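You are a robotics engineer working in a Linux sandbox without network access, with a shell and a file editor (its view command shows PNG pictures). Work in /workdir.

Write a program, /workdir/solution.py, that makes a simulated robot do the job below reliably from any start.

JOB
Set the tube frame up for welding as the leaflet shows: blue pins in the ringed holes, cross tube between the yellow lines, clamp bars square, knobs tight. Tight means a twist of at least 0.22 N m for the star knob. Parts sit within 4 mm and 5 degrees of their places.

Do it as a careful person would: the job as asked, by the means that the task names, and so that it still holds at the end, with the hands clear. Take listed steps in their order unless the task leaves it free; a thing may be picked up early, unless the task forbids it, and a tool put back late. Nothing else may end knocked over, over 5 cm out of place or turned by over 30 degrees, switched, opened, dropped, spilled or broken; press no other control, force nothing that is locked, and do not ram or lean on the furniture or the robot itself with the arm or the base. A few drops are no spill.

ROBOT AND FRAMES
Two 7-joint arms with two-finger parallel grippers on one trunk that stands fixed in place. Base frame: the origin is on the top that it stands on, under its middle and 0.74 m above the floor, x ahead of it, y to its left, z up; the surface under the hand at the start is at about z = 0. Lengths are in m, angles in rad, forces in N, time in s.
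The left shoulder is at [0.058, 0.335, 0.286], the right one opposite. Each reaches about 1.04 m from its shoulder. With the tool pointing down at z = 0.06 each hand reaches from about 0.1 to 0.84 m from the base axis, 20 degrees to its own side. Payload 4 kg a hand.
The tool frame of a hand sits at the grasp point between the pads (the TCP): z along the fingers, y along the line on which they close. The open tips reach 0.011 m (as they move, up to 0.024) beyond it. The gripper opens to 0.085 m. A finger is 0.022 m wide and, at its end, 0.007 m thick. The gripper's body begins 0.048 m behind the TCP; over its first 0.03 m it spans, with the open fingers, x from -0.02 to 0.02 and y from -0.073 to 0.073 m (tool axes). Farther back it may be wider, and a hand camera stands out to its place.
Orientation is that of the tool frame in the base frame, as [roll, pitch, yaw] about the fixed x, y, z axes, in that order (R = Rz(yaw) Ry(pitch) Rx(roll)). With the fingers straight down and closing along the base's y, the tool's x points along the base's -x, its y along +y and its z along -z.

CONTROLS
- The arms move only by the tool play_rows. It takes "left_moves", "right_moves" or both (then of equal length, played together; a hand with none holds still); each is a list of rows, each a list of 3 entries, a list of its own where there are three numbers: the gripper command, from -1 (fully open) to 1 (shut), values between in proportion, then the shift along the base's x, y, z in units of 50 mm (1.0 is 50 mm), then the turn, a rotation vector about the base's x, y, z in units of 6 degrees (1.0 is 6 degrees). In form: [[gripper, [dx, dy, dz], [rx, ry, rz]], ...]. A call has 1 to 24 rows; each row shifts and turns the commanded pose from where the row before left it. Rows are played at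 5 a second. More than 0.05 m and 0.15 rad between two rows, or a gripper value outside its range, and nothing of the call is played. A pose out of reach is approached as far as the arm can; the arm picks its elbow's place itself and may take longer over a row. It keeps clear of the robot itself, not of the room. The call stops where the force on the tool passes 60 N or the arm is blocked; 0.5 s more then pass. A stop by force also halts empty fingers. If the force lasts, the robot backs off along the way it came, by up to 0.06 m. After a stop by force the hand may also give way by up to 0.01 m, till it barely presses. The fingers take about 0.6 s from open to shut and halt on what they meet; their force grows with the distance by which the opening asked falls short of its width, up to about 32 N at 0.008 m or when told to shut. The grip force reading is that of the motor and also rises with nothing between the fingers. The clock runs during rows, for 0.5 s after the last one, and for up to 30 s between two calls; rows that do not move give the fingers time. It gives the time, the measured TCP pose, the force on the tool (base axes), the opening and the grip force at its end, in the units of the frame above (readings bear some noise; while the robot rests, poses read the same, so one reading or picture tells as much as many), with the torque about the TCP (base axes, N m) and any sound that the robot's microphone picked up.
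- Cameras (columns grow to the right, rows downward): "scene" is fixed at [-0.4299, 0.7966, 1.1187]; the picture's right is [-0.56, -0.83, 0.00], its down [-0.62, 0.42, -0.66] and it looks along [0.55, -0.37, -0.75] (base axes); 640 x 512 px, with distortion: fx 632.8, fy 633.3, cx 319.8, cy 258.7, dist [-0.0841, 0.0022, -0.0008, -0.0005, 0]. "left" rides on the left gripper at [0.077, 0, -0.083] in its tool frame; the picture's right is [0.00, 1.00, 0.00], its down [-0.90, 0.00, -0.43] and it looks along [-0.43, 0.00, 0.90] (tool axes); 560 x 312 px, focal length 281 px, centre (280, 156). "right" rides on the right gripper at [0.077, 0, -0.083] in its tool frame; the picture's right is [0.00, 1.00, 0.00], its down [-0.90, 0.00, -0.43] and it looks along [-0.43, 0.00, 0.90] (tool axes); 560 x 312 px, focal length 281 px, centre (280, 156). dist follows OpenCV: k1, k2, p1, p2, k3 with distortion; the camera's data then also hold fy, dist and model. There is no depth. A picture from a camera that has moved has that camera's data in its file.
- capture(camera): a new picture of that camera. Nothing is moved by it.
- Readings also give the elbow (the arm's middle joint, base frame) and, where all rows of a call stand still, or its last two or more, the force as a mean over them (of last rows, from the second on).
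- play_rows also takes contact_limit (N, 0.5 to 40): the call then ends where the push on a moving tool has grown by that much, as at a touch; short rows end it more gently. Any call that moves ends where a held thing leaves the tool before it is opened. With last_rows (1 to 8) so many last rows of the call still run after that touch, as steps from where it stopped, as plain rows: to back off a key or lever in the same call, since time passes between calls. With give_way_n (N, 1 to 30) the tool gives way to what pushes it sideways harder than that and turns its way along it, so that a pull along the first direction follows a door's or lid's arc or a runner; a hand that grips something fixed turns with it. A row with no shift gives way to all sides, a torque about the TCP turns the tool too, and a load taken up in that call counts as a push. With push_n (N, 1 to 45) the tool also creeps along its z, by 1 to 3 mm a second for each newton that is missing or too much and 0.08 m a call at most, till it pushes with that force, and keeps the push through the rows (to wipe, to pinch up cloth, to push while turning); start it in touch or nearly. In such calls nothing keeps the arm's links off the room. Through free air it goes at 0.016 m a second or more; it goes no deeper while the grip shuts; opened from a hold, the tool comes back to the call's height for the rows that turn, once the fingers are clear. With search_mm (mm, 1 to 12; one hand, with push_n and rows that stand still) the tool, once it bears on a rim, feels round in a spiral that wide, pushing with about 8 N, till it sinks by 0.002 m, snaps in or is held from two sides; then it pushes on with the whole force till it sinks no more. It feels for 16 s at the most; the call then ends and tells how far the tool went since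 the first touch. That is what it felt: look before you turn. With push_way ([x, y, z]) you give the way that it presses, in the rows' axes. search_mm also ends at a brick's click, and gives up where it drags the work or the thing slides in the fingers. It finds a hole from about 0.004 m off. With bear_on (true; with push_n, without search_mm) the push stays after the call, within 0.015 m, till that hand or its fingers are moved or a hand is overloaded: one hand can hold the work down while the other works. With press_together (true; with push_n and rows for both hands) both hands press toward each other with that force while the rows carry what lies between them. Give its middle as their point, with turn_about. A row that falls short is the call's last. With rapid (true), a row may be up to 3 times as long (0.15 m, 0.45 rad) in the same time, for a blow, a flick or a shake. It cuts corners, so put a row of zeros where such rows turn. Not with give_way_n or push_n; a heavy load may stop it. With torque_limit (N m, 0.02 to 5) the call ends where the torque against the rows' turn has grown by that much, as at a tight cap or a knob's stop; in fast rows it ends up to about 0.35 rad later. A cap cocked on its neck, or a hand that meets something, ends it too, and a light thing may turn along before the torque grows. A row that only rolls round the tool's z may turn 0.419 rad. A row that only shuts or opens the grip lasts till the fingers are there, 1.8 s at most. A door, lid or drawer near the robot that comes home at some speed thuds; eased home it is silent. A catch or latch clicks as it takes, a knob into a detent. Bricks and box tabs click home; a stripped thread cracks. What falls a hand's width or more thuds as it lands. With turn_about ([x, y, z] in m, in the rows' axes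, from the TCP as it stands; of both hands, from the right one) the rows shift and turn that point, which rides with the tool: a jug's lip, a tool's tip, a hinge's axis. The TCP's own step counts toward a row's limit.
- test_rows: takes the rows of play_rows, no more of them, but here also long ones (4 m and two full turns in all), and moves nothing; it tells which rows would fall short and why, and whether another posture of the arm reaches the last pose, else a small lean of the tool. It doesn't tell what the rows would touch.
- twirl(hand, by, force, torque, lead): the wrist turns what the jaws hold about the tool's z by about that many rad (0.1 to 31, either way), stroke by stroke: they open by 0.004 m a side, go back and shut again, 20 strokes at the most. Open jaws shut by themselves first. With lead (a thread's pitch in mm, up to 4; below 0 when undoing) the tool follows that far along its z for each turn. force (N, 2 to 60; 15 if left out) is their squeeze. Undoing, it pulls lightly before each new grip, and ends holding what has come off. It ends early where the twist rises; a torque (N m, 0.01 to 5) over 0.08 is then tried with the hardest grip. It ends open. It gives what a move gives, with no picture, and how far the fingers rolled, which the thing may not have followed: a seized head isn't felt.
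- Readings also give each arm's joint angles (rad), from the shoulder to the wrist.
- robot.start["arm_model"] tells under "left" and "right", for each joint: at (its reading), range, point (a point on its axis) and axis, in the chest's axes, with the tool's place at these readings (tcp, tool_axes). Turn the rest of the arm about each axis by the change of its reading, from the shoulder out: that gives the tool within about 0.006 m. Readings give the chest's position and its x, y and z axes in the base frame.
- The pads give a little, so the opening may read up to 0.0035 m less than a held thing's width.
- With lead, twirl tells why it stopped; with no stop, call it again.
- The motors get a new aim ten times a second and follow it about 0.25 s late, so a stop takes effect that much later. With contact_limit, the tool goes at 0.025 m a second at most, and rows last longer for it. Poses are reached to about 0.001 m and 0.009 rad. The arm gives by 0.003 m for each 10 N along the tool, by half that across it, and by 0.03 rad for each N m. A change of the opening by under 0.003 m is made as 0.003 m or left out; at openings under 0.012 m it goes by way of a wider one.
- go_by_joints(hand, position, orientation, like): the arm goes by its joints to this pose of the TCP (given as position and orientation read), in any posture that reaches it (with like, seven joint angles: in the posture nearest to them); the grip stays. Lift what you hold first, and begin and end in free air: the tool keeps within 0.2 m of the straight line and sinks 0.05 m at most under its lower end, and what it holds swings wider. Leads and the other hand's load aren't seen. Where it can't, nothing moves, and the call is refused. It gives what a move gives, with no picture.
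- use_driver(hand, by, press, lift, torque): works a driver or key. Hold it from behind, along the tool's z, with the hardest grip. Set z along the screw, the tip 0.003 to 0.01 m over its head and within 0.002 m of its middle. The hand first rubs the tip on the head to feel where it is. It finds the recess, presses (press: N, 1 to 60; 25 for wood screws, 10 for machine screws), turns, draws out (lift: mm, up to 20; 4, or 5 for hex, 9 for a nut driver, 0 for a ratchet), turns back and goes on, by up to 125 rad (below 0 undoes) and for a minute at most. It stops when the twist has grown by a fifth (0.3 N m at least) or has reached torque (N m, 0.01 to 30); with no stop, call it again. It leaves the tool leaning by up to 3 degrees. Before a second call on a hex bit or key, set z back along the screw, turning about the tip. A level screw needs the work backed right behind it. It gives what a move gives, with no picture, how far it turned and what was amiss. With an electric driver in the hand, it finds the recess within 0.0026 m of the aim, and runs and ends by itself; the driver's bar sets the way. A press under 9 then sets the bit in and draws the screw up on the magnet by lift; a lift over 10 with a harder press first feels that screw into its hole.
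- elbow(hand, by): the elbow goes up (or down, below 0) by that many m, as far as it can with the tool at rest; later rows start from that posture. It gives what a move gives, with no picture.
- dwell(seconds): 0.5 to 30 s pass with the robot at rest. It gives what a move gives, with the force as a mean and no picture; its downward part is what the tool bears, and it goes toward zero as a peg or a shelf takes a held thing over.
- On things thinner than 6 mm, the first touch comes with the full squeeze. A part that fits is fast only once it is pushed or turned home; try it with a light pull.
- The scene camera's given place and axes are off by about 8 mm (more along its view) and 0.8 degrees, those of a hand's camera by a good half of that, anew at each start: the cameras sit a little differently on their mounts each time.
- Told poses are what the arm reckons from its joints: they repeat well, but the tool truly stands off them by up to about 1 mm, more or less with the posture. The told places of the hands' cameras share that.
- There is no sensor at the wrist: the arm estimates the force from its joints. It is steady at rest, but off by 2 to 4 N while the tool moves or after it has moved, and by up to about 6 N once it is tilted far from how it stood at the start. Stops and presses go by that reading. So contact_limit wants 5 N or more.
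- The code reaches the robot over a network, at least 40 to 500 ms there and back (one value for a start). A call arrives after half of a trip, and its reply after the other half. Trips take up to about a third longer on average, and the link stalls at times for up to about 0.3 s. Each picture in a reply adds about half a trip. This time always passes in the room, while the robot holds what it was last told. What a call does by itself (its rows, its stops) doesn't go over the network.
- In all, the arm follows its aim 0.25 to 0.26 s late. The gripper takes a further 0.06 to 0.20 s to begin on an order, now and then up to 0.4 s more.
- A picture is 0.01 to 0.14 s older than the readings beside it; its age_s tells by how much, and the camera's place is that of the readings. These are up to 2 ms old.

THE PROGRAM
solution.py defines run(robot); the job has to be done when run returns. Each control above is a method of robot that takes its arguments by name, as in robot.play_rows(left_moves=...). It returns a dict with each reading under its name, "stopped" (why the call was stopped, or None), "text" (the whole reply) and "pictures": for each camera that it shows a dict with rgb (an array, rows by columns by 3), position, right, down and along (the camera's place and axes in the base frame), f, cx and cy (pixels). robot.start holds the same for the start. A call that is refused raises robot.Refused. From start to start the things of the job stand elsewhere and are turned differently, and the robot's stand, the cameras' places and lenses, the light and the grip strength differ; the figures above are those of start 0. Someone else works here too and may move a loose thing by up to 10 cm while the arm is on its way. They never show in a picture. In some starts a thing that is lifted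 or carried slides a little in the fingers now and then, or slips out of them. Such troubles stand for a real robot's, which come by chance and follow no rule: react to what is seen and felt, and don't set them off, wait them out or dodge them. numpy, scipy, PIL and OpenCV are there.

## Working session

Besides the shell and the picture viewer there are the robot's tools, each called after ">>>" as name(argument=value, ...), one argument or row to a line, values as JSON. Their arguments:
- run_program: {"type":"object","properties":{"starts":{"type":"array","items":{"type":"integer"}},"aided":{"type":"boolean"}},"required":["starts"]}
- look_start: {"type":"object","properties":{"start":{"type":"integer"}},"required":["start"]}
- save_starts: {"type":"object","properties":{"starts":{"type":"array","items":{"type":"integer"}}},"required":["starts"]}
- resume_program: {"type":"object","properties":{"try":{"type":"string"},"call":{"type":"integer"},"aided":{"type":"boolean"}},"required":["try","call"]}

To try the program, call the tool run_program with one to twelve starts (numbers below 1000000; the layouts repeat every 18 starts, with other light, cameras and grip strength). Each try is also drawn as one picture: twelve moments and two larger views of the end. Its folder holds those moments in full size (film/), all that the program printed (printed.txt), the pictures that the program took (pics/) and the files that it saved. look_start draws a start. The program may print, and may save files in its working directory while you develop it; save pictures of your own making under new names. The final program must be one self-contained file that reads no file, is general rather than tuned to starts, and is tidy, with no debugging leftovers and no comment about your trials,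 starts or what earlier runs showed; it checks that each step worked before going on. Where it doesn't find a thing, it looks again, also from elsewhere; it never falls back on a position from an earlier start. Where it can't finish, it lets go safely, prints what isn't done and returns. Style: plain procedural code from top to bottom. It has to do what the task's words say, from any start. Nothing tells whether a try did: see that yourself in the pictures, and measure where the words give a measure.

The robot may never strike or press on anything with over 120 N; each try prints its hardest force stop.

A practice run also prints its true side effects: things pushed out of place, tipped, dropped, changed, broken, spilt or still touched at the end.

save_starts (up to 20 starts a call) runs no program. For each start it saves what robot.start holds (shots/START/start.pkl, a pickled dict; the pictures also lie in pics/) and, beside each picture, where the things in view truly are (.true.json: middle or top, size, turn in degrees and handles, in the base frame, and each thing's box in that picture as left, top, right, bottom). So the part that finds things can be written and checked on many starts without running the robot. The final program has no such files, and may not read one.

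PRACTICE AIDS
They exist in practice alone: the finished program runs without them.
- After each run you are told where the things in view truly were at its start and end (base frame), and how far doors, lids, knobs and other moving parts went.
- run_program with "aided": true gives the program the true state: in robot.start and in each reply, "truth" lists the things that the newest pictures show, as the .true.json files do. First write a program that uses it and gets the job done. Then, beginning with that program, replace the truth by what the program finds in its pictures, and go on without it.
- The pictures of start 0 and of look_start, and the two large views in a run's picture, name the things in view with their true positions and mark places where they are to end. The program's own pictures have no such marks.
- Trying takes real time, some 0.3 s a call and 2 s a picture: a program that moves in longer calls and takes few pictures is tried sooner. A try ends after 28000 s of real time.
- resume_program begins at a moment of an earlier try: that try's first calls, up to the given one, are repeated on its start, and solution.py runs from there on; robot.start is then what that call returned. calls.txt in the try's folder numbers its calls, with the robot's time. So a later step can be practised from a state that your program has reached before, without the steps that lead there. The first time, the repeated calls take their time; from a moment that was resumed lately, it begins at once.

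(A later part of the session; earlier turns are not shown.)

```bash
cd /workdir && grep -v "^ *$" runs/015_start18/printed.txt | cut -c1-220 | wc -l; grep -v "^ *$" runs/015_start18/printed.txt | cut -c1-200 | grep -n -i "twist" | head; grep -v "^ *$" runs/015_start18/printed.txt | cut -c1-200 | tail -40
```

```text
189
139:[477 1011s p71]    stop twirl the twist at the wrist rose to the torque asked for
140:[477 1011s p71]    text twirl fingers rolled: 0.192 strokes: 2 stopped: the twist at the wrist rose to the torque asked for
141:Trying again: the knob did not come tight: the twist at the wrist rose to the torque asked for.
[634 1482s p107]   plainly left [0.623, -0.096, -0.103, 2.042, 0.143, 1.049, -0.792]
Traceback (most recent call last):
  File "solution.py", line 1908, in run
    try: _run(Spy(robot))
         ~~~~^^^^^^^^^^^^
  File "solution.py", line 1838, in run
    set_up()
    ~~~~~~^^
  File "solution.py", line 1827, in set_up
    fill(place)
    ~~~~^^^^^^^
  File "solution.py", line 1751, in fill
    search(kind)
    ~~~~~~^^^^^^
  File "solution.py", line 1885, in g
    t0=time.process_time(); out=f(*a,**k); D.dt=time.process_time()-t0
                                ~^^^^^^^^
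  File "solution.py", line 1679, in search
    views += scan(hand, points, nearest, views)
             ~~~~^^^^^^^^^^^^^^^^^^^^^^^^^^^^^^
  File "solution.py", line 1115, in scan
    view, shown = go_and_look(hand, points, nearest, had, avoid)
                  ~~~~~~~~~~~^^^^^^^^^^^^^^^^^^^^^^^^^^^^^^^^^^^
  File "solution.py", line 1103, in go_and_look
    travel(hand, poses[best[k]])
    ~~~~~~^^^^^^^^^^^^^^^^^^^^^^
  File "solution.py", line 1029, in travel
    follow(hand, way)
    ~~~~~~^^^^^^^^^^^
  File "solution.py", line 1022, in follow
    straighten(hand)
    ~~~~~~~~~~^^^^^^
  File "solution.py", line 999, in straighten
    note(W.robot.elbow(hand=hand, by=0.3))
         ~~~~~~~~~~~~~^^^^^^^^^^^^^^^^^^^
  File "solution.py", line 1868, in g
    if hasattr(W,'now') and W.now['t']>D.cap: raise SystemExit('cap')
                                              ^^^^^^^^^^^^^^^^^^^^^^^
SystemExit: cap
[647 1501s p110] END cpu 666
```

```bash
cd /workdir && cat src/10_head.py src/20_cam.py src/25_parts.py
```

```text
"""Set a tube frame up for welding: stop pins, tubes, cross tube, clamp bars, star knobs.

The hand cameras are first calibrated on the holes of the jig plate. Each part is then found in
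their pictures, picked up, measured in the fingers, put in its place and checked there.
"""
import itertools
from types import SimpleNamespace

import cv2
import numpy as np
from scipy import ndimage
from scipy.optimize import least_squares
from scipy.spatial.transform import Rotation

# The jig, in its own frame: u along the long side, v away from the robot.
PLATE_TOP = 0.036
PLATE_HALF = (0.175, 0.125)
HOLES = np.array([(0.05 * i, 0.05 * j) for i in range(-3, 4) for j in range(-2, 3)])
RINGS = np.array([(-0.15, 0), (-0.1, 0.1), (-0.1, -0.1), (0.1, 0.1), (0.1, -0.1), (0.15, 0)])
STUDS = np.array([(-0.075, 0.0), (0.075, 0.0)])
STUD_HEIGHT = 0.046

# Half sizes of the parts (of a pin, its head). A mitred tube's long side is toward its +y.
HALF = {"pin": (0.0125, 0.0125, 0.011), "long tube": (0.1365, 0.01, 0.01),
        "short tube": (0.0865, 0.01, 0.01), "cross tube": (0.066, 0.01, 0.01),
        "clamp bar": (0.086, 0.014, 0.005), "knob": (0.0225, 0.0225, 0.012)}
COUNT = {"pin": 6, "long tube": 2, "short tube": 2, "cross tube": 1, "clamp bar": 2, "knob": 2}
TUBES = ("long tube", "short tube", "cross tube")
MITRED = TUBES[:2]
ROUND = ("pin", "knob")
TONE = {"pin": "blue", "clamp bar": "red", "knob": "dark", **{kind: "pale" for kind in TUBES}}
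PIN_BLOCK_TOP = 0.022
CLUTTER_TOP = 0.055

# How far a part's pose may be off in a fit: three shifts, three turns.
FLAT = (0.01, 0.01, 0, 0, 0, 0.3)
FREE = (0.01, 0.01, 0.01, 0.2, 0.2, 0.3)
SEATED = (0.01, 0.01, 0.0003, 0.002, 0.002, 0.2)

# Handling: how far above its seat a part can meet a rim, and the jaws' play round a part.
RIM = {"pin": 0.016, "long tube": 0.022, "short tube": 0.022, "cross tube": 0.02, "clamp bar": 0.026, "knob": 0.016}
HOVER = 0.07
PICK_PLAY, RELEASE_PLAY = 0.016, 0.012
KNOB_PITCH, KNOB_TORQUE = 1.25, 0.3

# The robot.
HANDS = ("left", "right")
SIDE = {"left": (-0.6, -0.19), "right": (0.19, 0.6)}
CAMERA_AT = np.array([0.077, 0.0, -0.083])
CAMERA_AXES = np.array([[0, 1, 0], [-0.9025, 0, -0.4307], [-0.4307, 0, 0.9025]]).T
MAST = np.array([(0.03, 0.0), (-0.09, 0.0)])
UPPER_ARM, FOREARM, WRIST_BACK = 0.4208, 0.3143, 0.3095
FINGERS_DOWN = np.diag([-1.0, 1.0, -1.0])
UP = np.array([0.0, 0.0, 1.0])

# The map of the bench top.
CELL = 0.004
MAP_CORNER = np.array([-0.5, -0.9])
MAP_POINTS = np.stack(np.meshgrid(np.arange(440) * CELL + MAP_CORNER[0], np.arange(520) * CELL + MAP_CORNER[1],
                                  [0.0]), axis=-1)[:, :, 0]

# What is known of the robot and the bench as the job goes on.
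W = SimpleNamespace()


class Trouble(Exception):
    """A step did not go as planned."""


class OutOfReach(Trouble):
    """The arm has no way to a pose."""


# ---------------------------------------------------------------- geometry

def wrap(angle):
    return (angle + np.pi) % (2 * np.pi) - np.pi


def unit(vectors):
    return vectors / np.maximum(np.linalg.norm(vectors, axis=-1, keepdims=True), 1e-12)


def heading(angle):
    return np.array([np.cos(angle), np.sin(angle), 0.0])


def bearing(vector):
    return np.arctan2(vector[1], vector[0])


def spin(angle):
    c, s = np.cos(angle), np.sin(angle)
    return np.array([[c, -s, 0], [s, c, 0], [0, 0, 1.0]])


def turned(vector):
    return Rotation.from_rotvec(vector).as_matrix()


def axes_of(poses):
    """Tool axes of poses (x, y, z, yaw, lean, roll).

    With no lean or roll the fingers point down and the camera is behind them as seen along yaw.
    """
    return Rotation.from_euler("xyz", np.asarray(poses)[..., [5, 4, 3]] * [1, -1, 1]).as_matrix() @ FINGERS_DOWN


def pose_of(at, axes):
    angles = Rotation.from_matrix(axes @ FINGERS_DOWN).as_euler("xyz")
    return np.concatenate([at, angles[..., ::-1] * [1, -1, 1]], axis=-1)


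def moved(pose, by):
    return pose + np.concatenate([by, np.zeros(3)])


def raised(pose, by):
    return moved(pose, by * UP)


def circle(radius, z=0.0, count=24):
    angles = np.arange(count) * 2 * np.pi / count
    return np.stack([radius * np.cos(angles), radius * np.sin(angles), np.full(count, z)], axis=1)


def on_plate(uv, height=0.0, plate=None):
    """Base-frame points for jig coordinates."""
    x, y, yaw = W.plate if plate is None else plate
    return np.array([x, y, PLATE_TOP + height]) + np.asarray(uv, float)[..., :2] @ spin(yaw)[:, :2].T


def to_plate(points):
    return (np.asarray(points)[..., :2] - W.plate[:2]) @ spin(W.plate[2])[:2, :2]


def over_plate(points, margin=0.0):
    return (np.abs(to_plate(points)) < np.add(PLATE_HALF, margin)).all(axis=-1)


# ---------------------------------------------------------------- cameras

def make_view(picture, hand, gap):
    told = np.array([picture["right"], picture["down"], picture["along"]], float).T
    view = SimpleNamespace(
        hand=hand, gap=gap, rgb=np.asarray(picture["rgb"]), told_at=np.array(picture["position"], float),
        told_axes=Rotation.from_matrix(told).as_matrix(), f=picture["f"],
        centre=np.array([picture["cx"], picture["cy"]], float))
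    view.tool_axes = view.told_axes @ CAMERA_AXES.T
    view.tool_at = view.told_at - view.tool_axes @ CAMERA_AT
    return corrected(view)


def corrected(view):
    """Apply the camera's calibration, and work out the tones in which the parts stand out by about 1."""
    view.fingers = finger_mask(mounted(view, W.mount[view.hand]))
    view.smooth = cv2.GaussianBlur(view.rgb.astype(np.float32), (0, 0), 0.6) / W.white[view.hand]
    red, green, blue = np.moveaxis(view.smooth, -1, 0)
    view.tones = {"blue": (blue - green) / np.sqrt(blue + green + 10) / 2.8,
                  "red": (red - 2 * green + blue) / np.sqrt(red + green + 10) / 3.8,
                  "pale": np.sqrt(red + 5) / 2.6,
                  "dark": -np.sqrt(red + green + blue + 5 * np.abs(cv2.blur(green - red, (3, 3))) + 15) / 6.5}
    return view


def mounted(view, mount):
    """Correct the told camera place by the measured error of its mount."""
    view.at = view.told_at + view.told_axes @ mount[:3]
    view.axes = view.told_axes @ turned(mount[3:])
    return view


def project(view, points):
    local = (np.asarray(points) - view.at) @ view.axes
    return view.centre + view.f * local[..., :2] / np.maximum(local[..., 2:], 1e-3)


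def back_project(view, pixels, z):
    flat = (np.asarray(pixels, float) - view.centre) / view.f
    rays = np.concatenate([flat, np.ones_like(flat[..., :1])], axis=-1) @ view.axes.T
    return view.at + rays * (z - view.at[2]) / np.minimum(rays[..., 2:], -1e-3)


def in_picture(view, pixels, margin=2):
    rows, columns = view.rgb.shape[:2]
    return ((pixels >= margin) & (pixels <= np.array([columns, rows]) - 1 - margin)).all(axis=-1)


def finger_mask(view):
    """1 where the hand's own fingers may be in the picture."""
    mask, tip, half = np.zeros(view.rgb.shape[:2], np.uint8), tip_length(view.gap), view.gap / 2
    stations = [(tip + 0.001, half, half + 0.009, 0.0125), (tip - 0.02, half, half + 0.013, 0.0125),
                (tip - 0.039, half, half + 0.026, 0.0145), (-0.035, half + 0.002, 0.072, 0.021), (-0.05, 0.01, 0.075, 0.021)]
    for side, k in itertools.product((-1, 1), range(len(stations) - 1)):
        corners = np.array([(x * depth, side * y, z) for z, inner, outer, depth in stations[k:k + 2]
                            for x in (-1, 1) for y in (inner, outer)])
        pixels = project(view, view.tool_at + corners @ view.tool_axes.T)
        cv2.fillConvexPoly(mask, cv2.convexHull(np.round(pixels).astype(np.int32)), 1)
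    return mask.astype(np.float32)


def in_view(view, pixels):
    """Whether pixels are in the picture and not behind the fingers."""
    return in_picture(view, pixels) & (sample(view.fingers, pixels) < 0.5)


def sample(image, pixels):
    flat = np.clip(pixels, -1000, 2000).reshape(-1, 2)
    grid = np.zeros((len(flat) // 256 + 1, 256, 2), np.float32)
    grid.reshape(-1, 2)[:len(flat)] = flat
    values = cv2.remap(image, grid, None, cv2.INTER_LINEAR, borderMode=cv2.BORDER_REPLICATE)
    return values.reshape((-1,) + image.shape[2:])[:len(flat)].reshape(np.shape(pixels)[:-1] + image.shape[2:])


def steepest(image, pixels, normals, reach):
    """Where a one-channel image rises most steeply along each normal: pixels, and how steeply."""
    steps = np.arange(-reach - 1, reach + 1.01, 0.25)
    profile = sample(image, pixels[..., None, :] + steps[:, None] * normals[..., None, :])
    slope = ndimage.gaussian_filter1d(profile, 2.0, axis=-1, order=1, mode="nearest") * 4
    k = slope[..., 4:-4].argmax(axis=-1)[..., None] + 4
    before, peak, after = (np.take_along_axis(slope, k + d, axis=-1)[..., 0] for d in (-1, 0, 1))
    shift = np.clip(0.5 * (before - after) / np.minimum(before - 2 * peak + after, -1e-6), -1, 1)
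    return pixels + (steps[k[..., 0]] + 0.25 * shift)[..., None] * normals, peak


def fit_circle(view, image, centre, radius, reach):
    """Centre, radius and scatter (pixels) of a level circle at whose rim the image rises outward."""
    ring = circle(1.0, count=32)
    pixels = project(view, centre + radius * ring)
    if not in_picture(view, pixels).all():
        return None
    along = np.roll(pixels, -1, axis=0) - np.roll(pixels, 1, axis=0)
    normals = along[:, ::-1] * [1, -1] / np.linalg.norm(along, axis=1, keepdims=True)
    normals *= np.sign(np.sum(normals * (pixels - pixels.mean(axis=0))))
    found, slope = steepest(image, pixels, normals, reach)
    rim = back_project(view, found, centre[2]) - centre
    pixel_size = radius / np.linalg.norm(pixels - pixels.mean(axis=0), axis=1).mean()
    design = np.column_stack([2 * rim[:, :2], np.ones(len(rim))])
    weight = np.ones(len(rim))
    for _ in range(5):
        x, y, c = np.linalg.lstsq(design * weight[:, None], (rim ** 2).sum(axis=1) * weight, rcond=None)[0]
        size = np.sqrt(max(c + x * x + y * y, 1e-9))
        miss = (np.linalg.norm(rim - [x, y, 0], axis=1) - size) / pixel_size
        weight = 1 / np.sqrt(1 + (miss / 0.4) ** 4)
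    return centre + [x, y, 0], size, np.quantile(np.abs(miss), 0.8), np.quantile(slope, 0.2)


# ---------------------------------------------------------------- the plate

def yellowness(view):
    red, green, blue = np.moveaxis(view.smooth, -1, 0)
    return np.minimum(red, 1.15 * green) - blue


def ring_candidates(view):
    """Places of yellow rings with a dark middle."""
    yellow = yellowness(view)
    mask = (yellow > 0.3 * view.smooth.max(axis=-1)) & (yellow > 25)
    contours, nesting = cv2.findContours(mask.astype(np.uint8), cv2.RETR_CCOMP, cv2.CHAIN_APPROX_NONE)
    places = []
    for k, contour in enumerate(contours):
        if nesting[0, k, 2] >= 0 and len(contour) > 15:
            rim = back_project(view, contour[:, 0], PLATE_TOP)
            radii = np.linalg.norm(rim - rim.mean(axis=0), axis=1)
            if 0.012 < radii.mean() < 0.020 and radii.std() < 0.0025:
                places.append(rim.mean(axis=0)[:2])
    return np.array(places).reshape(-1, 2)


def plate_from_rings(places):
    """The plate's (x, y, yaw) that explains most rings; None with fewer than four."""
    best, most = None, 3.0
    for a, b in itertools.combinations(places, 2):
        for p, q in itertools.permutations(RINGS, 2):
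            if abs(np.linalg.norm(b - a) - np.linalg.norm(q - p)) > 0.012:
                continue
            yaw = bearing(b - a) - bearing(q - p)
            middle = (a + b) / 2 - spin(yaw)[:2, :2] @ (p + q) / 2
            rings = on_plate(RINGS, plate=(*middle, yaw))[:, :2]
            miss = np.linalg.norm(rings[:, None] - places, axis=2).min(axis=1)
            score = np.sum(1 - 0.2 * miss[miss < 0.012] / 0.012)
            if score > most:
                facing = heading(yaw + np.pi / 2)[:2] @ middle > 0
                best, most = np.array([*middle, wrap(yaw if facing else yaw + np.pi)]), score
    return best


def plate_marks(view, plate, reach):
    """Jig coordinates and pixels of the rings and holes that show clearly."""
    grey, yellow = view.smooth.mean(axis=-1), -yellowness(view)
    marks, pixels = [], []
    for hole in HOLES:
        ringed = np.abs(RINGS - hole).sum(axis=1).min() < 1e-6
        image, radius, steep = (yellow, 0.016, 6.0) if ringed else (grey, 0.0077, 2.0)
        fit = fit_circle(view, image, on_plate(hole, plate=plate), radius, reach)
        fit = fit and fit_circle(view, image, fit[0], radius, 2)
        if fit and abs(fit[1] - radius) < 0.0013 and fit[2] < 0.4 and fit[3] > steep:
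            marks.append(hole)
            pixels.append(project(view, fit[0]))
    return np.array(marks).reshape(-1, 2), np.array(pixels).reshape(-1, 2)


def registered(view):
    """Trim the camera's place in a view of the jig by the holes that show in it."""
    marks, pixels = plate_marks(view, W.plate, 3)
    if len(marks) < 6:
        return view

    def misses(trim):
        return np.append((project(mounted(view, W.mount[view.hand] + trim), on_plate(marks)) - pixels).ravel() / 0.2,
                         trim / np.repeat([0.001, 0.002], 3))

    return mounted(view, W.mount[view.hand] + least_squares(misses, np.zeros(6), loss="soft_l1", x_scale=0.001).x)


# ---------------------------------------------------------------- the parts' shapes

def new_part(kind, at, axes):
    return SimpleNamespace(kind=kind, at=np.array(at, float), axes=np.array(axes, float), quality=0.0, shown=0.0,
                           views=[], sure=False)


def rings(*sizes, at=(0.0, 0.0, 0.0), count=20):
    return np.vstack([circle(radius, z, count) for radius, z in sizes]) + at


def bar_corners(kind):
    length, width, height = HALF[kind]
    cut = 2 * width if kind in MITRED else 0.0
    return np.array([(x * (length - cut * (y < 0)), y * width, z * height)
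                     for z in (1, -1) for x, y in ((1, 1), (-1, 1), (-1, -1), (1, -1))])


# Each part as convex pieces.
PIECES = {kind: [bar_corners(kind)] for kind in TUBES + ("clamp bar",)}
PIECES["pin"] = [rings((0.0125, -0.011), (0.0125, 0.009), (0.0105, 0.011)), rings((0.008, -0.011), (0.008, -0.0255), (0.0065, -0.027))]
PIECES["knob"] = [rings((0.0115, -0.012), (0.0115, 0.012))] + [
    rings((0.0072, -0.001), (0.008, 0.0003), (0.008, 0.0107), (0.0072, 0.012), at=at, count=14) for at in circle(0.0145, count=5)]


def corners_of(part, piece=None):
    return part.at + (np.vstack(PIECES[part.kind]) if piece is None else piece) @ part.axes.T


def spine_of(part):
    return part.at + np.linspace(-1, 1, 9)[:, None] * HALF[part.kind][0] * part.axes[:, 0]


def is_upright(part):
    return part.axes[2, 2] > 0.97


def in_pin_block(part):
    return part.kind == "pin" and is_upright(part) and abs(part.at[2] - 0.011 - PIN_BLOCK_TOP) < 0.003


def on_stud(part):
    studs = on_plate(STUDS)[:, :2]
    return np.linalg.norm(studs - part.at[:2], axis=1).min() < 0.012 and part.at[2] < PLATE_TOP + STUD_HEIGHT + 0.01


def top_face(part):
    """The corners, in order, of the side of a tube or bar that faces up most."""
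    corners = PIECES[part.kind][0]
    k = 1 + np.argmax(np.abs(part.axes[2, 1:]))
    face = corners[corners[:, k] * part.axes[2, k] > 0]
    return face[np.argsort(np.arctan2(face[:, 3 - k] / HALF[part.kind][3 - k], face[:, 0]))]


def showing(part):
    """The pieces whose outlines can be seen, each with its tone. Of a shiny tube that is the top alone."""
    if part.kind in TUBES:
        return [(top_face(part), "pale")]
    pieces = [(piece, TONE[part.kind]) for piece in PIECES[part.kind]]
    if part.kind == "clamp bar" and is_upright(part) and not on_stud(part):
        return pieces + [(circle(0.0044, 0.005, 16), "dark")]
    return pieces[:1] if part.kind == "pin" and is_upright(part) else pieces


def hull_of(pixels):
    """The convex outline of pixels: the numbers of its corners and the outward normals of its sides."""
    order = cv2.convexHull(pixels.astype(np.float32), returnPoints=False)[:, 0]
    sides = pixels[np.roll(order, -1)] - pixels[order]
    return order, unit(sides[:, ::-1] * [1, -1])


def outside_by(corners, pixels):
    """How far pixels are outside the convex outline of corners."""
    order, normals = hull_of(corners)
    return (pixels @ normals.T - np.sum(corners[order] * normals, axis=1)).max(axis=-1)


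def hiders(part, view):
    """The other known parts close to this one in the picture, as (pixels of their corners, top)."""
    own, near = project(view, corners_of(part)), []
    for other in W.parts:
        corners = corners_of(other)
        pixels = project(view, corners)
        if not same_part(part, other) and (pixels.min(axis=0) < own.max(axis=0) + 8).all() and (
                pixels.max(axis=0) > own.min(axis=0) - 8).all():
            near.append((pixels, corners[:, 2].max()))
    return near


def same_part(part, other):
    return part.kind == other.kind and np.linalg.norm(part.at - other.at) < 0.016


def outline(part, view, hidden_by):
    """Samples along a part's outline in a view: points, pixels, outward normals, tones, and which ones show."""
    pieces = [(corners_of(part, piece), tone) for piece, tone in showing(part)]
    drawn = [project(view, corners) for corners, _ in pieces]
    samples = []
    for k, (corners, tone) in enumerate(pieces):
        order, normals = hull_of(drawn[k])
        after = np.roll(order, -1)
        counts = np.clip(np.linalg.norm(drawn[k][after] - drawn[k][order], axis=1) / 2.5, 1, 14).astype(int)
        side = np.repeat(np.arange(len(order)), counts)
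        share = (np.arange(len(side)) - (np.cumsum(counts) - counts)[side] + 1) / (counts[side] + 1)
        points = corners[order][side] + share[:, None] * (corners[after] - corners[order])[side]
        pixels = project(view, points)
        free = np.ones(len(points), bool)
        for j, (_, other_tone) in enumerate(pieces):
            if j != k and other_tone == tone:
                free &= outside_by(drawn[j], pixels) > 0.7
        samples.append((points[free], pixels[free], normals[side][free], np.full(free.sum(), tone)))
    points, pixels, normals, tones = (np.concatenate(column) for column in zip(*samples))
    shown = in_view(view, pixels + 2 * normals) & unhidden(view.at[None], points)[0]
    for corners, top in hidden_by:
        shown &= (points[:, 2] > top + 0.003) | (outside_by(corners, pixels) > 2.5)
    return points, pixels, normals, tones, shown


def outline_misses(part, view, hidden_by, reach):
    """For the outline's samples that show: how the pose moves them, how far off the picture's edge is
    (in m at the part), and how clear that edge is; also the share of the outline that shows."""
    points, pixels, normals, tones, shown = outline(part, view, hidden_by)
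    points, pixels, normals, tones = points[shown], pixels[shown], normals[shown], tones[shown]
    local = (points - view.at) @ view.axes
    pixel_size = np.linalg.norm(part.at - view.at) / view.f
    miss, clear = np.zeros((2, len(points)))
    for tone in set(tones):
        some = tones == tone
        found, slope = steepest(view.tones[tone], pixels[some], -normals[some], np.ceil(max(2, reach / pixel_size)))
        miss[some], clear[some] = np.sum((found - pixels[some]) * normals[some], axis=1), np.clip(slope / 0.08 - 0.2, 0, 1)
    push = np.column_stack([normals, -np.sum(normals * local[:, :2], axis=1) / local[:, 2]]) @ view.axes.T
    push *= (view.f / local[:, 2])[:, None]
    tolerance = 0.6 + 0.001 / pixel_size
    return np.hstack([push, np.cross(points - part.at, push)]) / tolerance, miss / tolerance, clear, shown.mean()


def shows(view, points):
    return in_view(view, project(view, points)) & unhidden(view.at[None], points)[0]


def fitted(part, views, freedom, reaches=(0.006, 0.003, 0.002), frame=np.eye(3)):
    """A copy of the part, moved to match its outline in the views.

    freedom tells how far it may be off: three shifts and three turns, along the axes of frame.
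    """
    part, total = new_part(part.kind, part.at, part.axes), np.zeros(6)
    views = [view for view in views if shows(view, spine_of(part)).any()]
    hidden = [hiders(part, view) for view in views]
    stiffness, both = np.diag(1 / np.square(np.maximum(freedom, 1e-7))), np.kron(np.eye(2), frame)
    for reach in (*reaches, 0.002) if views else ():
        rows, misses, clears, shares = zip(*[outline_misses(part, view, hidden_by, reach)
                                             for view, hidden_by in zip(views, hidden)])
        rows, misses, clears, step = np.vstack(rows) @ both, np.concatenate(misses), np.concatenate(clears), np.zeros(6)
        for scale in (reach / 0.001, reach / 0.002, 0.6, 0.6):
            weight = clears / (1 + ((misses - rows @ step) / scale) ** 2) ** 2
            step = np.linalg.solve(rows.T * weight @ rows + stiffness, rows.T * weight @ misses - stiffness @ total)
        total += step
        part.at, part.axes = part.at + frame @ step[:3], turned(frame @ step[3:]) @ part.axes
        part.quality = np.sum(clears * (np.abs(misses - rows @ step) < 1)) / max(len(misses), 12)
        part.shown, part.views = max(shares), views
    return part
```

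```bash
cd /workdir && cat src/27_find.py src/30_arm.py src/45_view.py src/50_cal.py
```

```text
# ---------------------------------------------------------------- finding parts in pictures

def depth_below(kind, axes):
    """How far a part with these axes reaches below its middle; a pin's shank may be in a hole."""
    pieces = PIECES[kind][:1] if kind == "pin" else PIECES[kind]
    return -(np.vstack(pieces) @ axes[2]).min()


def levels_under(kind, point):
    """The heights on which a part may rest here, the likeliest first."""
    if over_plate(point, 0.005):
        return [PLATE_TOP + rise for rise in {"pin": (0, 0.016, 0.02), "knob": (0.03, 0, 0.02)}.get(kind, (0, 0.02))]
    return [PIN_BLOCK_TOP, 0.0, 0.016] if kind == "pin" else [0.0, PIN_BLOCK_TOP]


def canonical(part):
    """The same part, with those of its alike axes that put z up most and, for a pin, y level."""
    if part.kind == "pin":
        side = np.cross(UP, part.axes[:, 2]) + [0, 1e-9, 0]
        part.axes = np.column_stack([np.cross(unit(side), part.axes[:, 2]), unit(side), part.axes[:, 2]])
    elif part.kind != "knob":
        alike = [np.eye(3), turned([0, np.pi, 0])]
        alike += [turned([side * np.pi / 2, 0, 0]) for side in (-1, 1) if part.kind == "cross tube"]
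        part.axes = max((part.axes @ turn for turn in alike), key=lambda axes: axes[2, 2])
    return part


def laid_flat(part):
    """The part on its nearest flat side, on the nearest level that may bear it."""
    if part.kind in ROUND and abs(part.axes[2, 2]) < 0.7:
        up = unit(UP - part.axes[2, 2] * part.axes[:, 2])
    else:
        k = 2 if part.kind in ROUND else 1 + np.argmax(np.abs(part.axes[2, 1:]))
        up = part.axes[:, k] * np.sign(part.axes[2, k])
    axes = Rotation.align_vectors([UP], [up])[0].as_matrix() @ part.axes
    heights = np.add(levels_under(part.kind, part.at), depth_below(part.kind, axes))
    return new_part(part.kind, [*part.at[:2], heights[np.argmin(np.abs(heights - part.at[2]))]], axes)


def measured(part, views, reaches=(0.006, 0.003, 0.002)):
    """The part as it lies in the views: flat, unless it matches clearly better aslant."""
    flat = fitted(laid_flat(part), views, FLAT, reaches)
    if flat.quality > 0.92:
        return canonical(flat)
    free = fitted(part, views, FREE, reaches)
    flat = max(flat, fitted(laid_flat(free), views, FLAT, reaches[1:]), key=quality)
    return canonical(flat if flat.quality > free.quality - 0.12 else free)


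def quality(part):
    return part.quality


def covered(view, pixel, kinds):
    """Whether a pixel belongs to a known part of these kinds."""
    return any(part.kind in kinds and outside_by(project(view, corners_of(part)), pixel) < 4 for part in W.parts)


def on_bench(point):
    return block_distances(point, tall_obstacles()) > 0 and (np.abs(to_plate(point)) < (0.8, 0.5)).all()


def blobs(view, kind):
    """The pixels of patches that have a round part's tone and about its size, the clearest first."""
    radius, least, contrast = {"pin": (0.009, 0.45, 0.4), "knob": (0.017, -2.45, 0.22)}[kind]
    steps = np.arange(-1.3, 1.3, 0.0025 / view.at[2]) * view.at[2]
    points = np.stack(np.meshgrid(view.at[0] + steps, view.at[1] + steps, [0.03]), axis=-1)[:, :, 0]
    pixels, cells = project(view, points), radius / 0.0025
    tone = sample(view.tones[TONE[kind]], pixels)
    inside, blurred = cv2.GaussianBlur(tone, (0, 0), cells / 2), cv2.GaussianBlur(tone, (0, 0), 1.0)
    rim = [np.roll(blurred, np.round(step[:2]).astype(int), axis=(0, 1)) for step in circle(cells + 5.5, count=8)]
    score = (inside - np.sort(rim, axis=0)[5]) * (inside > least) * in_view(view, pixels)
    peaks = (score > contrast) & (score == ndimage.maximum_filter(score, int(3 * cells)))
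    return [pixels[peaks][k] for k in np.argsort(-score[peaks]) if on_bench(points[peaks][k])]


def round_guesses(view, kind, pixel, fallen):
    """Poses that a pin or knob seen at this pixel may have; a fallen one may lie any way up."""
    turns = [spin(yaw) for yaw in ((0.0,) if kind == "pin" else (0.0, 0.42, 0.84))]
    ways = [np.eye(3)]
    if fallen:
        ways += [turned([0, np.pi, 0])] + [spin(k * np.pi / 4) @ turned([0, tilt, 0])
                                           for tilt in (np.pi / 2, 0.7, 2.4) for k in range(8)]
    levels = levels_under(kind, back_project(view, pixel, 0.04))
    for way, turn, level in itertools.product(ways, turns, levels if fallen else levels[:1]):
        axes = way @ turn
        middle = back_project(view, pixel, level + depth_below(kind, axes))
        yield new_part(kind, middle + 0.004 * axes[:, 2] * (kind == "pin") * [1, 1, 0], axes)


def round_parts(views, kind, fallen):
    for view in views:
        for pixel in blobs(view, kind):
            if not covered(view, pixel, HALF):
                guesses = [(likeness(guess, views), guess) for guess in round_guesses(view, kind, pixel, fallen)]
                guesses = [guess for score, guess in sorted(guesses, key=lambda pair: -pair[0])[:6] if score > 0.35]
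                if guesses:
                    yield max((measured(guess, views, (0.008, 0.005, 0.003)) for guess in guesses), key=quality)


def likeness(part, views):
    """A quick and lenient measure of how well a part's outline matches the views."""
    steps = [np.zeros(5)]
    for view in views:
        if shows(view, part.at[None])[0]:
            _, pixels, normals, _, shown = outline(part, view, [])
            normals = normals * 0.004 * view.f / np.linalg.norm(part.at - view.at)
            tone = view.tones[TONE[part.kind]]
            steps.append(np.clip(sample(tone, pixels - normals) - sample(tone, pixels + normals), -0.5, 0.5)[shown])
    return np.concatenate(steps).mean() / 0.5


def edge_score(views, tone, points, outward):
    """How clearly the tone falls outward at each point, as a mean over the views that show it."""
    total, count = np.full(points.shape[:-1], 0.15), 0.5
    span = outward * (0.004 if tone == "red" else 0.0028)
    for view in views:
        inner, outer = project(view, points - span), project(view, points + span)
        shown = in_view(view, outer)
        total = total + shown * np.clip((sample(view.tones[tone], inner) - sample(view.tones[tone], outer)) / 0.4, -1, 1)
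        count = count + shown
    return total / count


def straight_edges(view, tone):
    """The straight edges in a picture as pairs of pixels, the longest first."""
    picture = np.clip(view.tones[tone] * 50 + (100 if tone == "red" else -50), 0, 255).astype(np.uint8)
    found = cv2.createLineSegmentDetector(scale=0.6).detect(picture)[0]
    edges = np.zeros((0, 2, 2)) if found is None else found.reshape(-1, 2, 2).astype(float)
    lengths = np.linalg.norm(edges[:, 1] - edges[:, 0], axis=1)
    return [edges[k] for k in np.argsort(-lengths) if lengths[k] > 22 and in_view(view, edges[k].mean(axis=0)[None])[0]]


def strip_along(edge, view, views, kind, fallen):
    """The middle and axes of a top face of this kind's width that has this edge; None if there is none."""
    _, width, height = HALF[kind]
    tops = np.add(levels_under(kind, back_project(view, edge.mean(axis=0), 0.04)), 2 * height)
    heights = [(top, top) for top in tops]
    if fallen:
        heights += list(itertools.product(np.arange(0.01, 0.11, 0.005), repeat=2))
    heights = np.array(heights * 2)
    ends = back_project(view, edge, heights[:, :, None])
    ends[len(ends) // 2:] = ends[len(ends) // 2:, ::-1]
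    along = unit(ends[:, 1] - ends[:, 0])
    across = unit(np.cross(UP, along))
    middles = ends[:, :1] + np.linspace(0.1, 0.9, 6)[:, None] * (ends[:, 1:] - ends[:, :1]) + width * across[:, None]
    views = [other for other in views if unhidden(other.at[None], middles[0]).all()]
    score = np.minimum(*[edge_score(views, TONE[kind], middles + side * width * across[:, None],
                                    side * across[:, None]).mean(axis=1) for side in (-1, 1)])
    k = np.argmax(score - 0.15 * np.abs(along[:, 2]) - (np.abs(along[:, 2]) > 0.65))
    if score[k] < 0.4 or not on_bench(middles[k].mean(axis=0)):
        return None
    return middles[k].mean(axis=0), np.column_stack([along[k], across[k], np.cross(along[k], across[k])])


def part_on_strip(middle, axes, views, kind, roll):
    """The part with its top face on a strip, shifted along it to where its outline matches best."""
    part = new_part(kind, middle - HALF[kind][2] * axes[:, 2], axes @ turned([roll, 0, 0]))
    face = corners_of(part, top_face(part))
    sides = np.roll(face, -1, axis=0) - face
    outward = unit(np.cross(sides, axes[:, 2]))
    outward *= np.sign(outward[0] @ (face[0] - middle))
    shifts = np.arange(-HALF[kind][0], HALF[kind][0], 0.002)[:, None] * axes[:, 0]
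    points = face[:, None] + np.linspace(0.12, 0.88, 7)[:, None] * sides[:, None] + shifts[:, None, None]
    views = [view for view in views if unhidden(view.at[None], spine_of(part)).all()]
    score = edge_score(views, TONE[kind], points, outward[:, None]).mean(axis=(1, 2))
    part.at, part.quality = part.at + shifts[np.argmax(score)], score.max() - 0.05 * abs(np.sin(roll))
    return part


def long_parts(views, kinds, fallen):
    rolls = {kind: [0.0, np.pi, np.pi / 2, -np.pi / 2][:4 if fallen else 2] if kind in MITRED else [0.0] for kind in kinds}
    for view in views:
        for edge in straight_edges(view, TONE[kinds[0]]):
            strip = not covered(view, edge.mean(axis=0), TUBES + kinds) and strip_along(edge, view, views, kinds[0], fallen)
            if strip:
                guess = max((part_on_strip(*strip, views, kind, roll) for kind in kinds for roll in rolls[kind]), key=quality)
                if guess.quality > 0.45:
                    yield measured(canonical(guess), views)


def known(kind):
    return [part for part in W.parts if part.kind == kind]


def forget(part):
    W.parts = [other for other in W.parts if other is not part]
    W.last_seen[part.kind] = part.at


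def find_parts(views, kind, fallen=False):
    """Add the missing parts of this kind (of tubes, all kinds) that show in the views to the known ones."""
    kinds = tuple(other for other in (TUBES if kind in TUBES else (kind,)) if len(known(other)) < COUNT[other])
    if not kinds:
        return
    first = len(W.parts)
    for part in round_parts(views, kind, fallen) if kind in ROUND else long_parts(views, kinds, fallen):
        doubted = part.quality < 0.95 and any(same_part(part, other) for other in W.ruled_out)
        if part.quality > 0.68 and part.shown > 0.5 and not doubted and not any(same_part(part, other) for other in W.parts):
            W.parts.append(part)
    W.parts, found = W.parts[:first], W.parts[first:]
    for part in sorted(found, key=lambda part: -part.quality - 0.3 * part.shown - 0.1 * min(len(part.views), 2)):
        if len(known(part.kind)) < COUNT[part.kind]:
            part.sure = not fallen and part.quality > 0.88 and part.shown > 0.8 and part.axes[2, 2] > 0.9999
            W.parts.append(part)
    for view in views:
        update_map(view)


def update_map(view):
    """Lower the map where a view shows the green bench or a known part; the rest counts as clutter."""
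    red, green, blue = np.moveaxis(cv2.blur(view.smooth, (3, 3)), -1, 0)
    bench = (green - red > 0.045 * (green + red)) & (np.abs(blue - green) < 0.08 * (blue + green))
    explained = np.zeros(bench.shape, np.uint8)
    for part in W.parts:
        if shows(view, spine_of(part)).any():
            cv2.fillConvexPoly(explained, cv2.convexHull(np.round(project(view, corners_of(part))).astype(np.int32)), 1)
    near = np.linalg.norm(MAP_POINTS - view.at * [1, 1, 0], axis=-1) < 1.5 * view.at[2]
    pixels, heights = project(view, MAP_POINTS[near]), W.heights[near]
    shown = in_view(view, pixels)
    heights[shown & (sample(cv2.dilate(explained, np.ones((7, 7))), pixels) > 0) & (heights > PIN_BLOCK_TOP)] = 0
    heights[shown & (sample(cv2.erode(bench.astype(np.uint8), np.ones((2, 2))), pixels) > 0)] = 0
    W.heights[near] = heights
    W.heights[over_plate(MAP_POINTS, 0.004)] = 0
    if W.leaflet is not None:
        W.heights[block_distances(MAP_POINTS, W.leaflet[None]) < 0.012] = 0
    for part in filter(in_pin_block, W.parts):
        distance = np.linalg.norm(MAP_POINTS - part.at * [1, 1, 0], axis=-1)
        W.heights[(distance < 0.022) | ((distance < 0.05) & (W.heights > 0))] = PIN_BLOCK_TOP
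    for top in (PIN_BLOCK_TOP, CLUTTER_TOP):
        taken = cv2.morphologyEx((W.heights >= top).astype(np.uint8), cv2.MORPH_OPEN, np.ones((3, 3)))
        W.distance_to[top] = cv2.distanceTransform(1 - taken, cv2.DIST_L2, 5) * CELL - CELL / 2

# ---------------------------------------------------------------- driving the arms

def note(reply):
    W.now = reply
    return reply


def pose_now(hand):
    return pose_of(np.array(W.now[hand + "_position"], float),
                   Rotation.from_euler("xyz", W.now[hand + "_orientation"]).as_matrix())


def opening(hand):
    return W.now[hand + "_finger_gap"]


def difference(goal, pose):
    change = goal - pose
    change[..., 3] = wrap(change[..., 3])
    return change


def line(start, end, step):
    """Poses along a straight move, close enough together to be one row each."""
    change = difference(end, start)
    count = int(np.ceil(max(np.linalg.norm(change[:3]) / step, np.linalg.norm(change[3:]) / 0.11, 1e-3)))
    return start + np.outer(np.arange(1, count + 1) / count, change)


def rows_through(hand, poses, step):
    """Rows for play_rows that lead from the present pose through the given ones."""
    rows, last = [], pose_now(hand)
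    for goal in poses:
        for pose in line(last, goal, step):
            turn = Rotation.from_matrix(axes_of(pose) @ axes_of(last).T).as_rotvec()
            rows.append([W.grip[hand], ((pose - last)[:3] / 0.05).tolist(), (turn / np.radians(6)).tolist()])
            last = pose
    return rows


def still_row(hand):
    return [W.grip[hand], [0.0, 0.0, 0.0], [0.0, 0.0, 0.0]]


def play(hand, rows, **options):
    """Play rows, as many as there are; returns why they were stopped, if they were."""
    for k in range(0, len(rows), 24):
        if note(W.robot.play_rows(**{hand + "_moves": rows[k:k + 24]}, **options))["stopped"]:
            return W.now["stopped"]
    return None


def set_jaws(hand, gap):
    W.grip[hand] = float(np.clip(1 - gap / 0.0425, -1, 1))
    play(hand, [still_row(hand)])


def shift(hand, goal, step=0.02, **options):
    """A straight move; returns why it was stopped, if it was."""
    return play(hand, rows_through(hand, [goal], step) + [still_row(hand)], **options)


def must_shift(hand, goal, step=0.02):
    heed(hand, shift(hand, goal, step))


def heed(hand, stop=None):
    """Raise Trouble if the hand was stopped, or has lost what it held."""
    if W.held[hand] is not None and (opening(hand) < 0.006 or "left the tool" in (stop or "")):
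        raise Trouble("the %s slipped out of the %s hand" % (W.held[hand].kind, hand))
    if stop:
        raise Trouble("the %s hand was stopped: %s" % (hand, stop))


def look(hand):
    return make_view(W.robot.capture(camera=hand)["pictures"][hand], hand, opening(hand))


# ---------------------------------------------------------------- choosing where to look from

def sight(poses, points, nearest):
    """How well each point shows from each pose: 0 if out of the picture, 1 from close above."""
    axes = axes_of(poses)
    rays = points - (poses[:, :3] + axes @ CAMERA_AT)[:, None]
    local = rays @ (axes @ CAMERA_AXES)
    distance = np.linalg.norm(rays, axis=-1)
    shown = ((np.abs(local[..., 0]) < 0.88 * local[..., 2]) & (local[..., 1] > -0.48 * local[..., 2])
             & (local[..., 1] < 0.1 * local[..., 2]))
    return shown * np.maximum(-rays[..., 2] / distance, 0) ** 2 * np.minimum(1, nearest / distance)


def unhidden(cameras, points):
    """Whether no tall obstacle stands between each camera and each point."""
    shares = np.linspace(0.03, 0.85, 12)[:, None]
    along = points[None, :, None] + shares * (cameras[:, None, None] - points[None, :, None])
    return block_distances(along, tall_obstacles()).min(axis=-1) > 0.006


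def go_and_look(hand, points, nearest, had, avoid=()):
    """Look from the pose that adds most to how well the points have been seen (had).

    Returns the view and how well it shows each point; the camera keeps away from the views to avoid.
    """
    aims = points[np.argsort(had, kind="stable")[:max(1, np.sum(had < 0.3))]]
    aims = np.vstack([aims[::len(aims) // 24 + 1], aims.mean(axis=0)])
    angles = np.array([(0, 0, 0, yaw, lean, 0) for yaw in np.arange(16) * np.pi / 8 for lean in (-0.45, -0.2, 0.1, 0.4)])
    axes = axes_of(angles)
    poses = np.vstack([angles + np.pad(aim - axes @ (CAMERA_AT + distance * np.array([-0.28, 0, 0.96])), ((0, 0), (0, 3)))
                       for aim in aims for distance in nearest * np.array([0.85, 1.1, 1.45])])
    poses = poses[(ease(hand, poses) > 0.1) & (poses[:, 2] < 0.38)]
    if not len(poses):
        return None, None
    shown, now = sight(poses, points, nearest), pose_now(hand)
    cameras = poses[:, :3] + axes_of(poses) @ CAMERA_AT
    worth = (1 - 0.03 * np.abs(twist_of(hand, poses) - twist_of(hand, now))
             - 0.15 * np.linalg.norm(poses[:, :3] - now[:3], axis=1) - 0.1 * np.abs(poses[:, 4]))
    for view in avoid:
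        worth *= np.minimum(1, 0.1 + np.linalg.norm((cameras - view.at)[:, :2], axis=1) / (0.5 * nearest))
    best = np.argsort(-np.maximum(shown - had, 0).sum(axis=1) * worth)[:400]
    best = best[clearance(balls_at(poses[best], hand_balls(opening(hand))), obstacles()) > 0.03][:120]
    if not len(best):
        return None, None
    shown = shown[best] * unhidden(cameras[best], points)
    gain = np.maximum(shown - had, 0).sum(axis=1) * worth[best]
    for k in np.argsort(-gain)[:min(12, np.sum(gain > 0.02 * len(points)))]:
        try:
            travel(hand, poses[best[k]])
        except OutOfReach:
            continue
        return look(hand), shown[k]
    return None, None


def scan(hand, points, nearest=0.36, avoid=()):
    """Views, one after the other, till the points that this hand can see have all been seen."""
    points = points[block_distances(points, tall_obstacles()) > 0.01]
    had, views = np.zeros(len(points)), []
    while len(views) < 9 and np.sum(had < 0.3) > 0.02 * len(points):
        view, shown = go_and_look(hand, points, nearest, had, avoid)
        if view is None:
            break
        had = np.maximum(had, np.where(shown > 0.3, 1.0, shown))
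        views.append(view)
    return views


def bench_points(u_from, u_to, v_from=-0.22, v_to=0.33):
    points = on_plate([(u, v) for u in np.arange(u_from, u_to + 0.01, 0.045) for v in np.arange(v_from, v_to, 0.045)])
    return points * [1, 1, 0] + 0.02 * UP

# ---------------------------------------------------------------- the plate, the cameras' mounts and the leaflet

def find_plate():
    places = np.zeros((0, 2))
    for x, y, lean in ((0.33, 0.11, -0.25), (0.40, 0.0, -0.25), (0.28, 0.2, -0.25), (0.3, -0.05, 0.0), (0.42, 0.15, 0.0)):
        travel("right", np.array([x, y, 0.35, 0.0, lean, 0.0]))
        view = look("right")
        places = np.vstack([places, ring_candidates(view)])
        W.plate = plate_from_rings(places)
        if W.plate is not None:
            return view
    raise Trouble("the jig plate was not found")


def calibrate(hand):
    """Measure the plate's place and the error of this hand's camera mount from views of the holes."""
    side = np.sign(twist_of(hand, pose_now(hand)))
    views = []
    for u, v, z, twist in ((0, -0.02, 0.28, 2.6), (-0.09, -0.04, 0.15, 2.5), (0.09, -0.04, 0.15, 2.5),
                           (0, 0, 0.15, 1.3), (0, 0, 0.15, 0.0), (0, 0, 0.15, -1.3), (0, 0, 0.15, -2.5)):
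        try:
            travel(hand, upright(hand, on_plate((u, v)), z, side * twist))
        except OutOfReach:
            continue
        views.append(look(hand))
    if len(views) < 5:
        raise Trouble("the %s hand can't get over the jig" % hand)

    def misses(x):
        return np.concatenate([(project(mounted(view, x[3:]), on_plate(marks, plate=x[:3])) - pixels).ravel()
                               for view, (marks, pixels) in zip(views, seen)] + [x[3:] / 0.02])

    first = plate_from_rings(ring_candidates(views[0]))
    x = np.concatenate([W.plate if first is None else first, W.mount[hand]])
    for count, reach in ((1, 6), (3, 8), (4, 14), (7, 14), (7, 3)):
        seen = [plate_marks(mounted(view, x[3:]), x[:3], reach) for view in views[:count]]
        x = least_squares(misses, x, loss="soft_l1", f_scale=0.4, x_scale=0.01).x
    if sum(len(marks) >= 6 for marks, _ in seen) < 5 or np.median(np.abs(misses(x))) > 0.4:
        raise Trouble("the %s camera could not be calibrated" % hand)
    W.plate, W.plate_for[hand], W.mount[hand] = x[:3], x[:3], x[3:]
    W.white[hand] = W.white[hand] * plate_colour(views)
    return [corrected(view) for view in views]


def plate_colour(views):
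    """The cast of the grey plate between its holes."""
    spots = on_plate(HOLES[(HOLES < HOLES.max(axis=0)).all(axis=1)] + 0.025)
    colours = np.vstack([sample(view.smooth, project(view, spots))[in_view(view, project(view, spots))] for view in views])
    colours = colours[colours.sum(axis=1) >= np.quantile(colours.sum(axis=1), 0.33)]
    return np.median(colours / colours.mean(axis=1, keepdims=True), axis=0)


def leaflet_block(at, yaw):
    """The leaflet by the middle of its lower edge: a sheet that leans back by 30 degrees."""
    return block(at + 0.0965 * heading(yaw + np.pi / 2), yaw, (0.21, 0.0965), 0.167, slope=1.732)


def find_leaflet(views):
    """Find the pale sheet that stands behind the plate by its outline against the bench."""
    across, up = np.linspace(-0.19, 0.19, 14), np.linspace(0.02, 0.16, 7)
    edges = np.array([(u, 0.0, 0, 1) for u in across] + [(-0.21, s, 1, 0) for s in up] + [(0.21, s, -1, 0) for s in up])
    sheet = np.array([[1, 0, 0], [0, 0.5, 0.866]])
    inside, outside = (edges[:, :2] + 0.007 * edges[:, 2:]) @ sheet, (edges[:, :2] - 0.007 * edges[:, 2:]) @ sheet
    places = on_plate([(u, v) for u in np.arange(-0.16, 0.161, 0.006) for v in np.arange(0.13, 0.33, 0.005)]) * [1, 1, 0]
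    reds = [np.log(view.smooth[..., 0] + 10) for view in views]
    best = (0.0, None)
    for yaw in W.plate[2] + np.radians(np.arange(-16, 17, 2)):
        total, count = 0.0, 0.0
        for view, red in zip(views, reds):
            near, far = (project(view, places[:, None] + points @ spin(yaw).T) for points in (inside, outside))
            shown = in_view(view, near) & in_view(view, far)
            total += (shown * np.clip(sample(red, near) - sample(red, far), -0.4, 0.4) / 0.4)
            count += shown
        score = (total / np.maximum(count, 1)).mean(axis=1)
        if score.max() > best[0]:
            best = (score.max(), leaflet_block(places[score.argmax()], yaw))
    return best[1] if best[0] > 0.5 else None


def begin(robot):
    W.robot, W.plate, W.plate_for, W.leaflet, W.parts, W.active = robot, None, {}, None, [], None
    W.mount = {hand: np.zeros(6) for hand in HANDS}
    W.white = {hand: np.ones(3, np.float32) for hand in HANDS}
    W.grip = {hand: -1.0 for hand in HANDS}
    W.held = {hand: None for hand in HANDS}
    W.heights = np.full(MAP_POINTS.shape[:2], CLUTTER_TOP)
    W.distance_to = {CLUTTER_TOP: np.zeros(MAP_POINTS.shape[:2], np.float32)}
    W.last_seen, W.ruled_out, W.sought, W.came_from, W.in_doubt = {}, [], set(), None, False
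    W.refused = {hand: [] for hand in HANDS}
    W.grips = {kind: grips_for(kind) for kind in HALF}
    W.places = job_places()
    note(robot.start)
    W.shoulder = {hand: np.add(robot.start["chest position"], robot.start["arm_model"][hand]["point"][0]) * [1, 1, 0]
                  + robot.start["chest position"][2] * UP for hand in HANDS}
```

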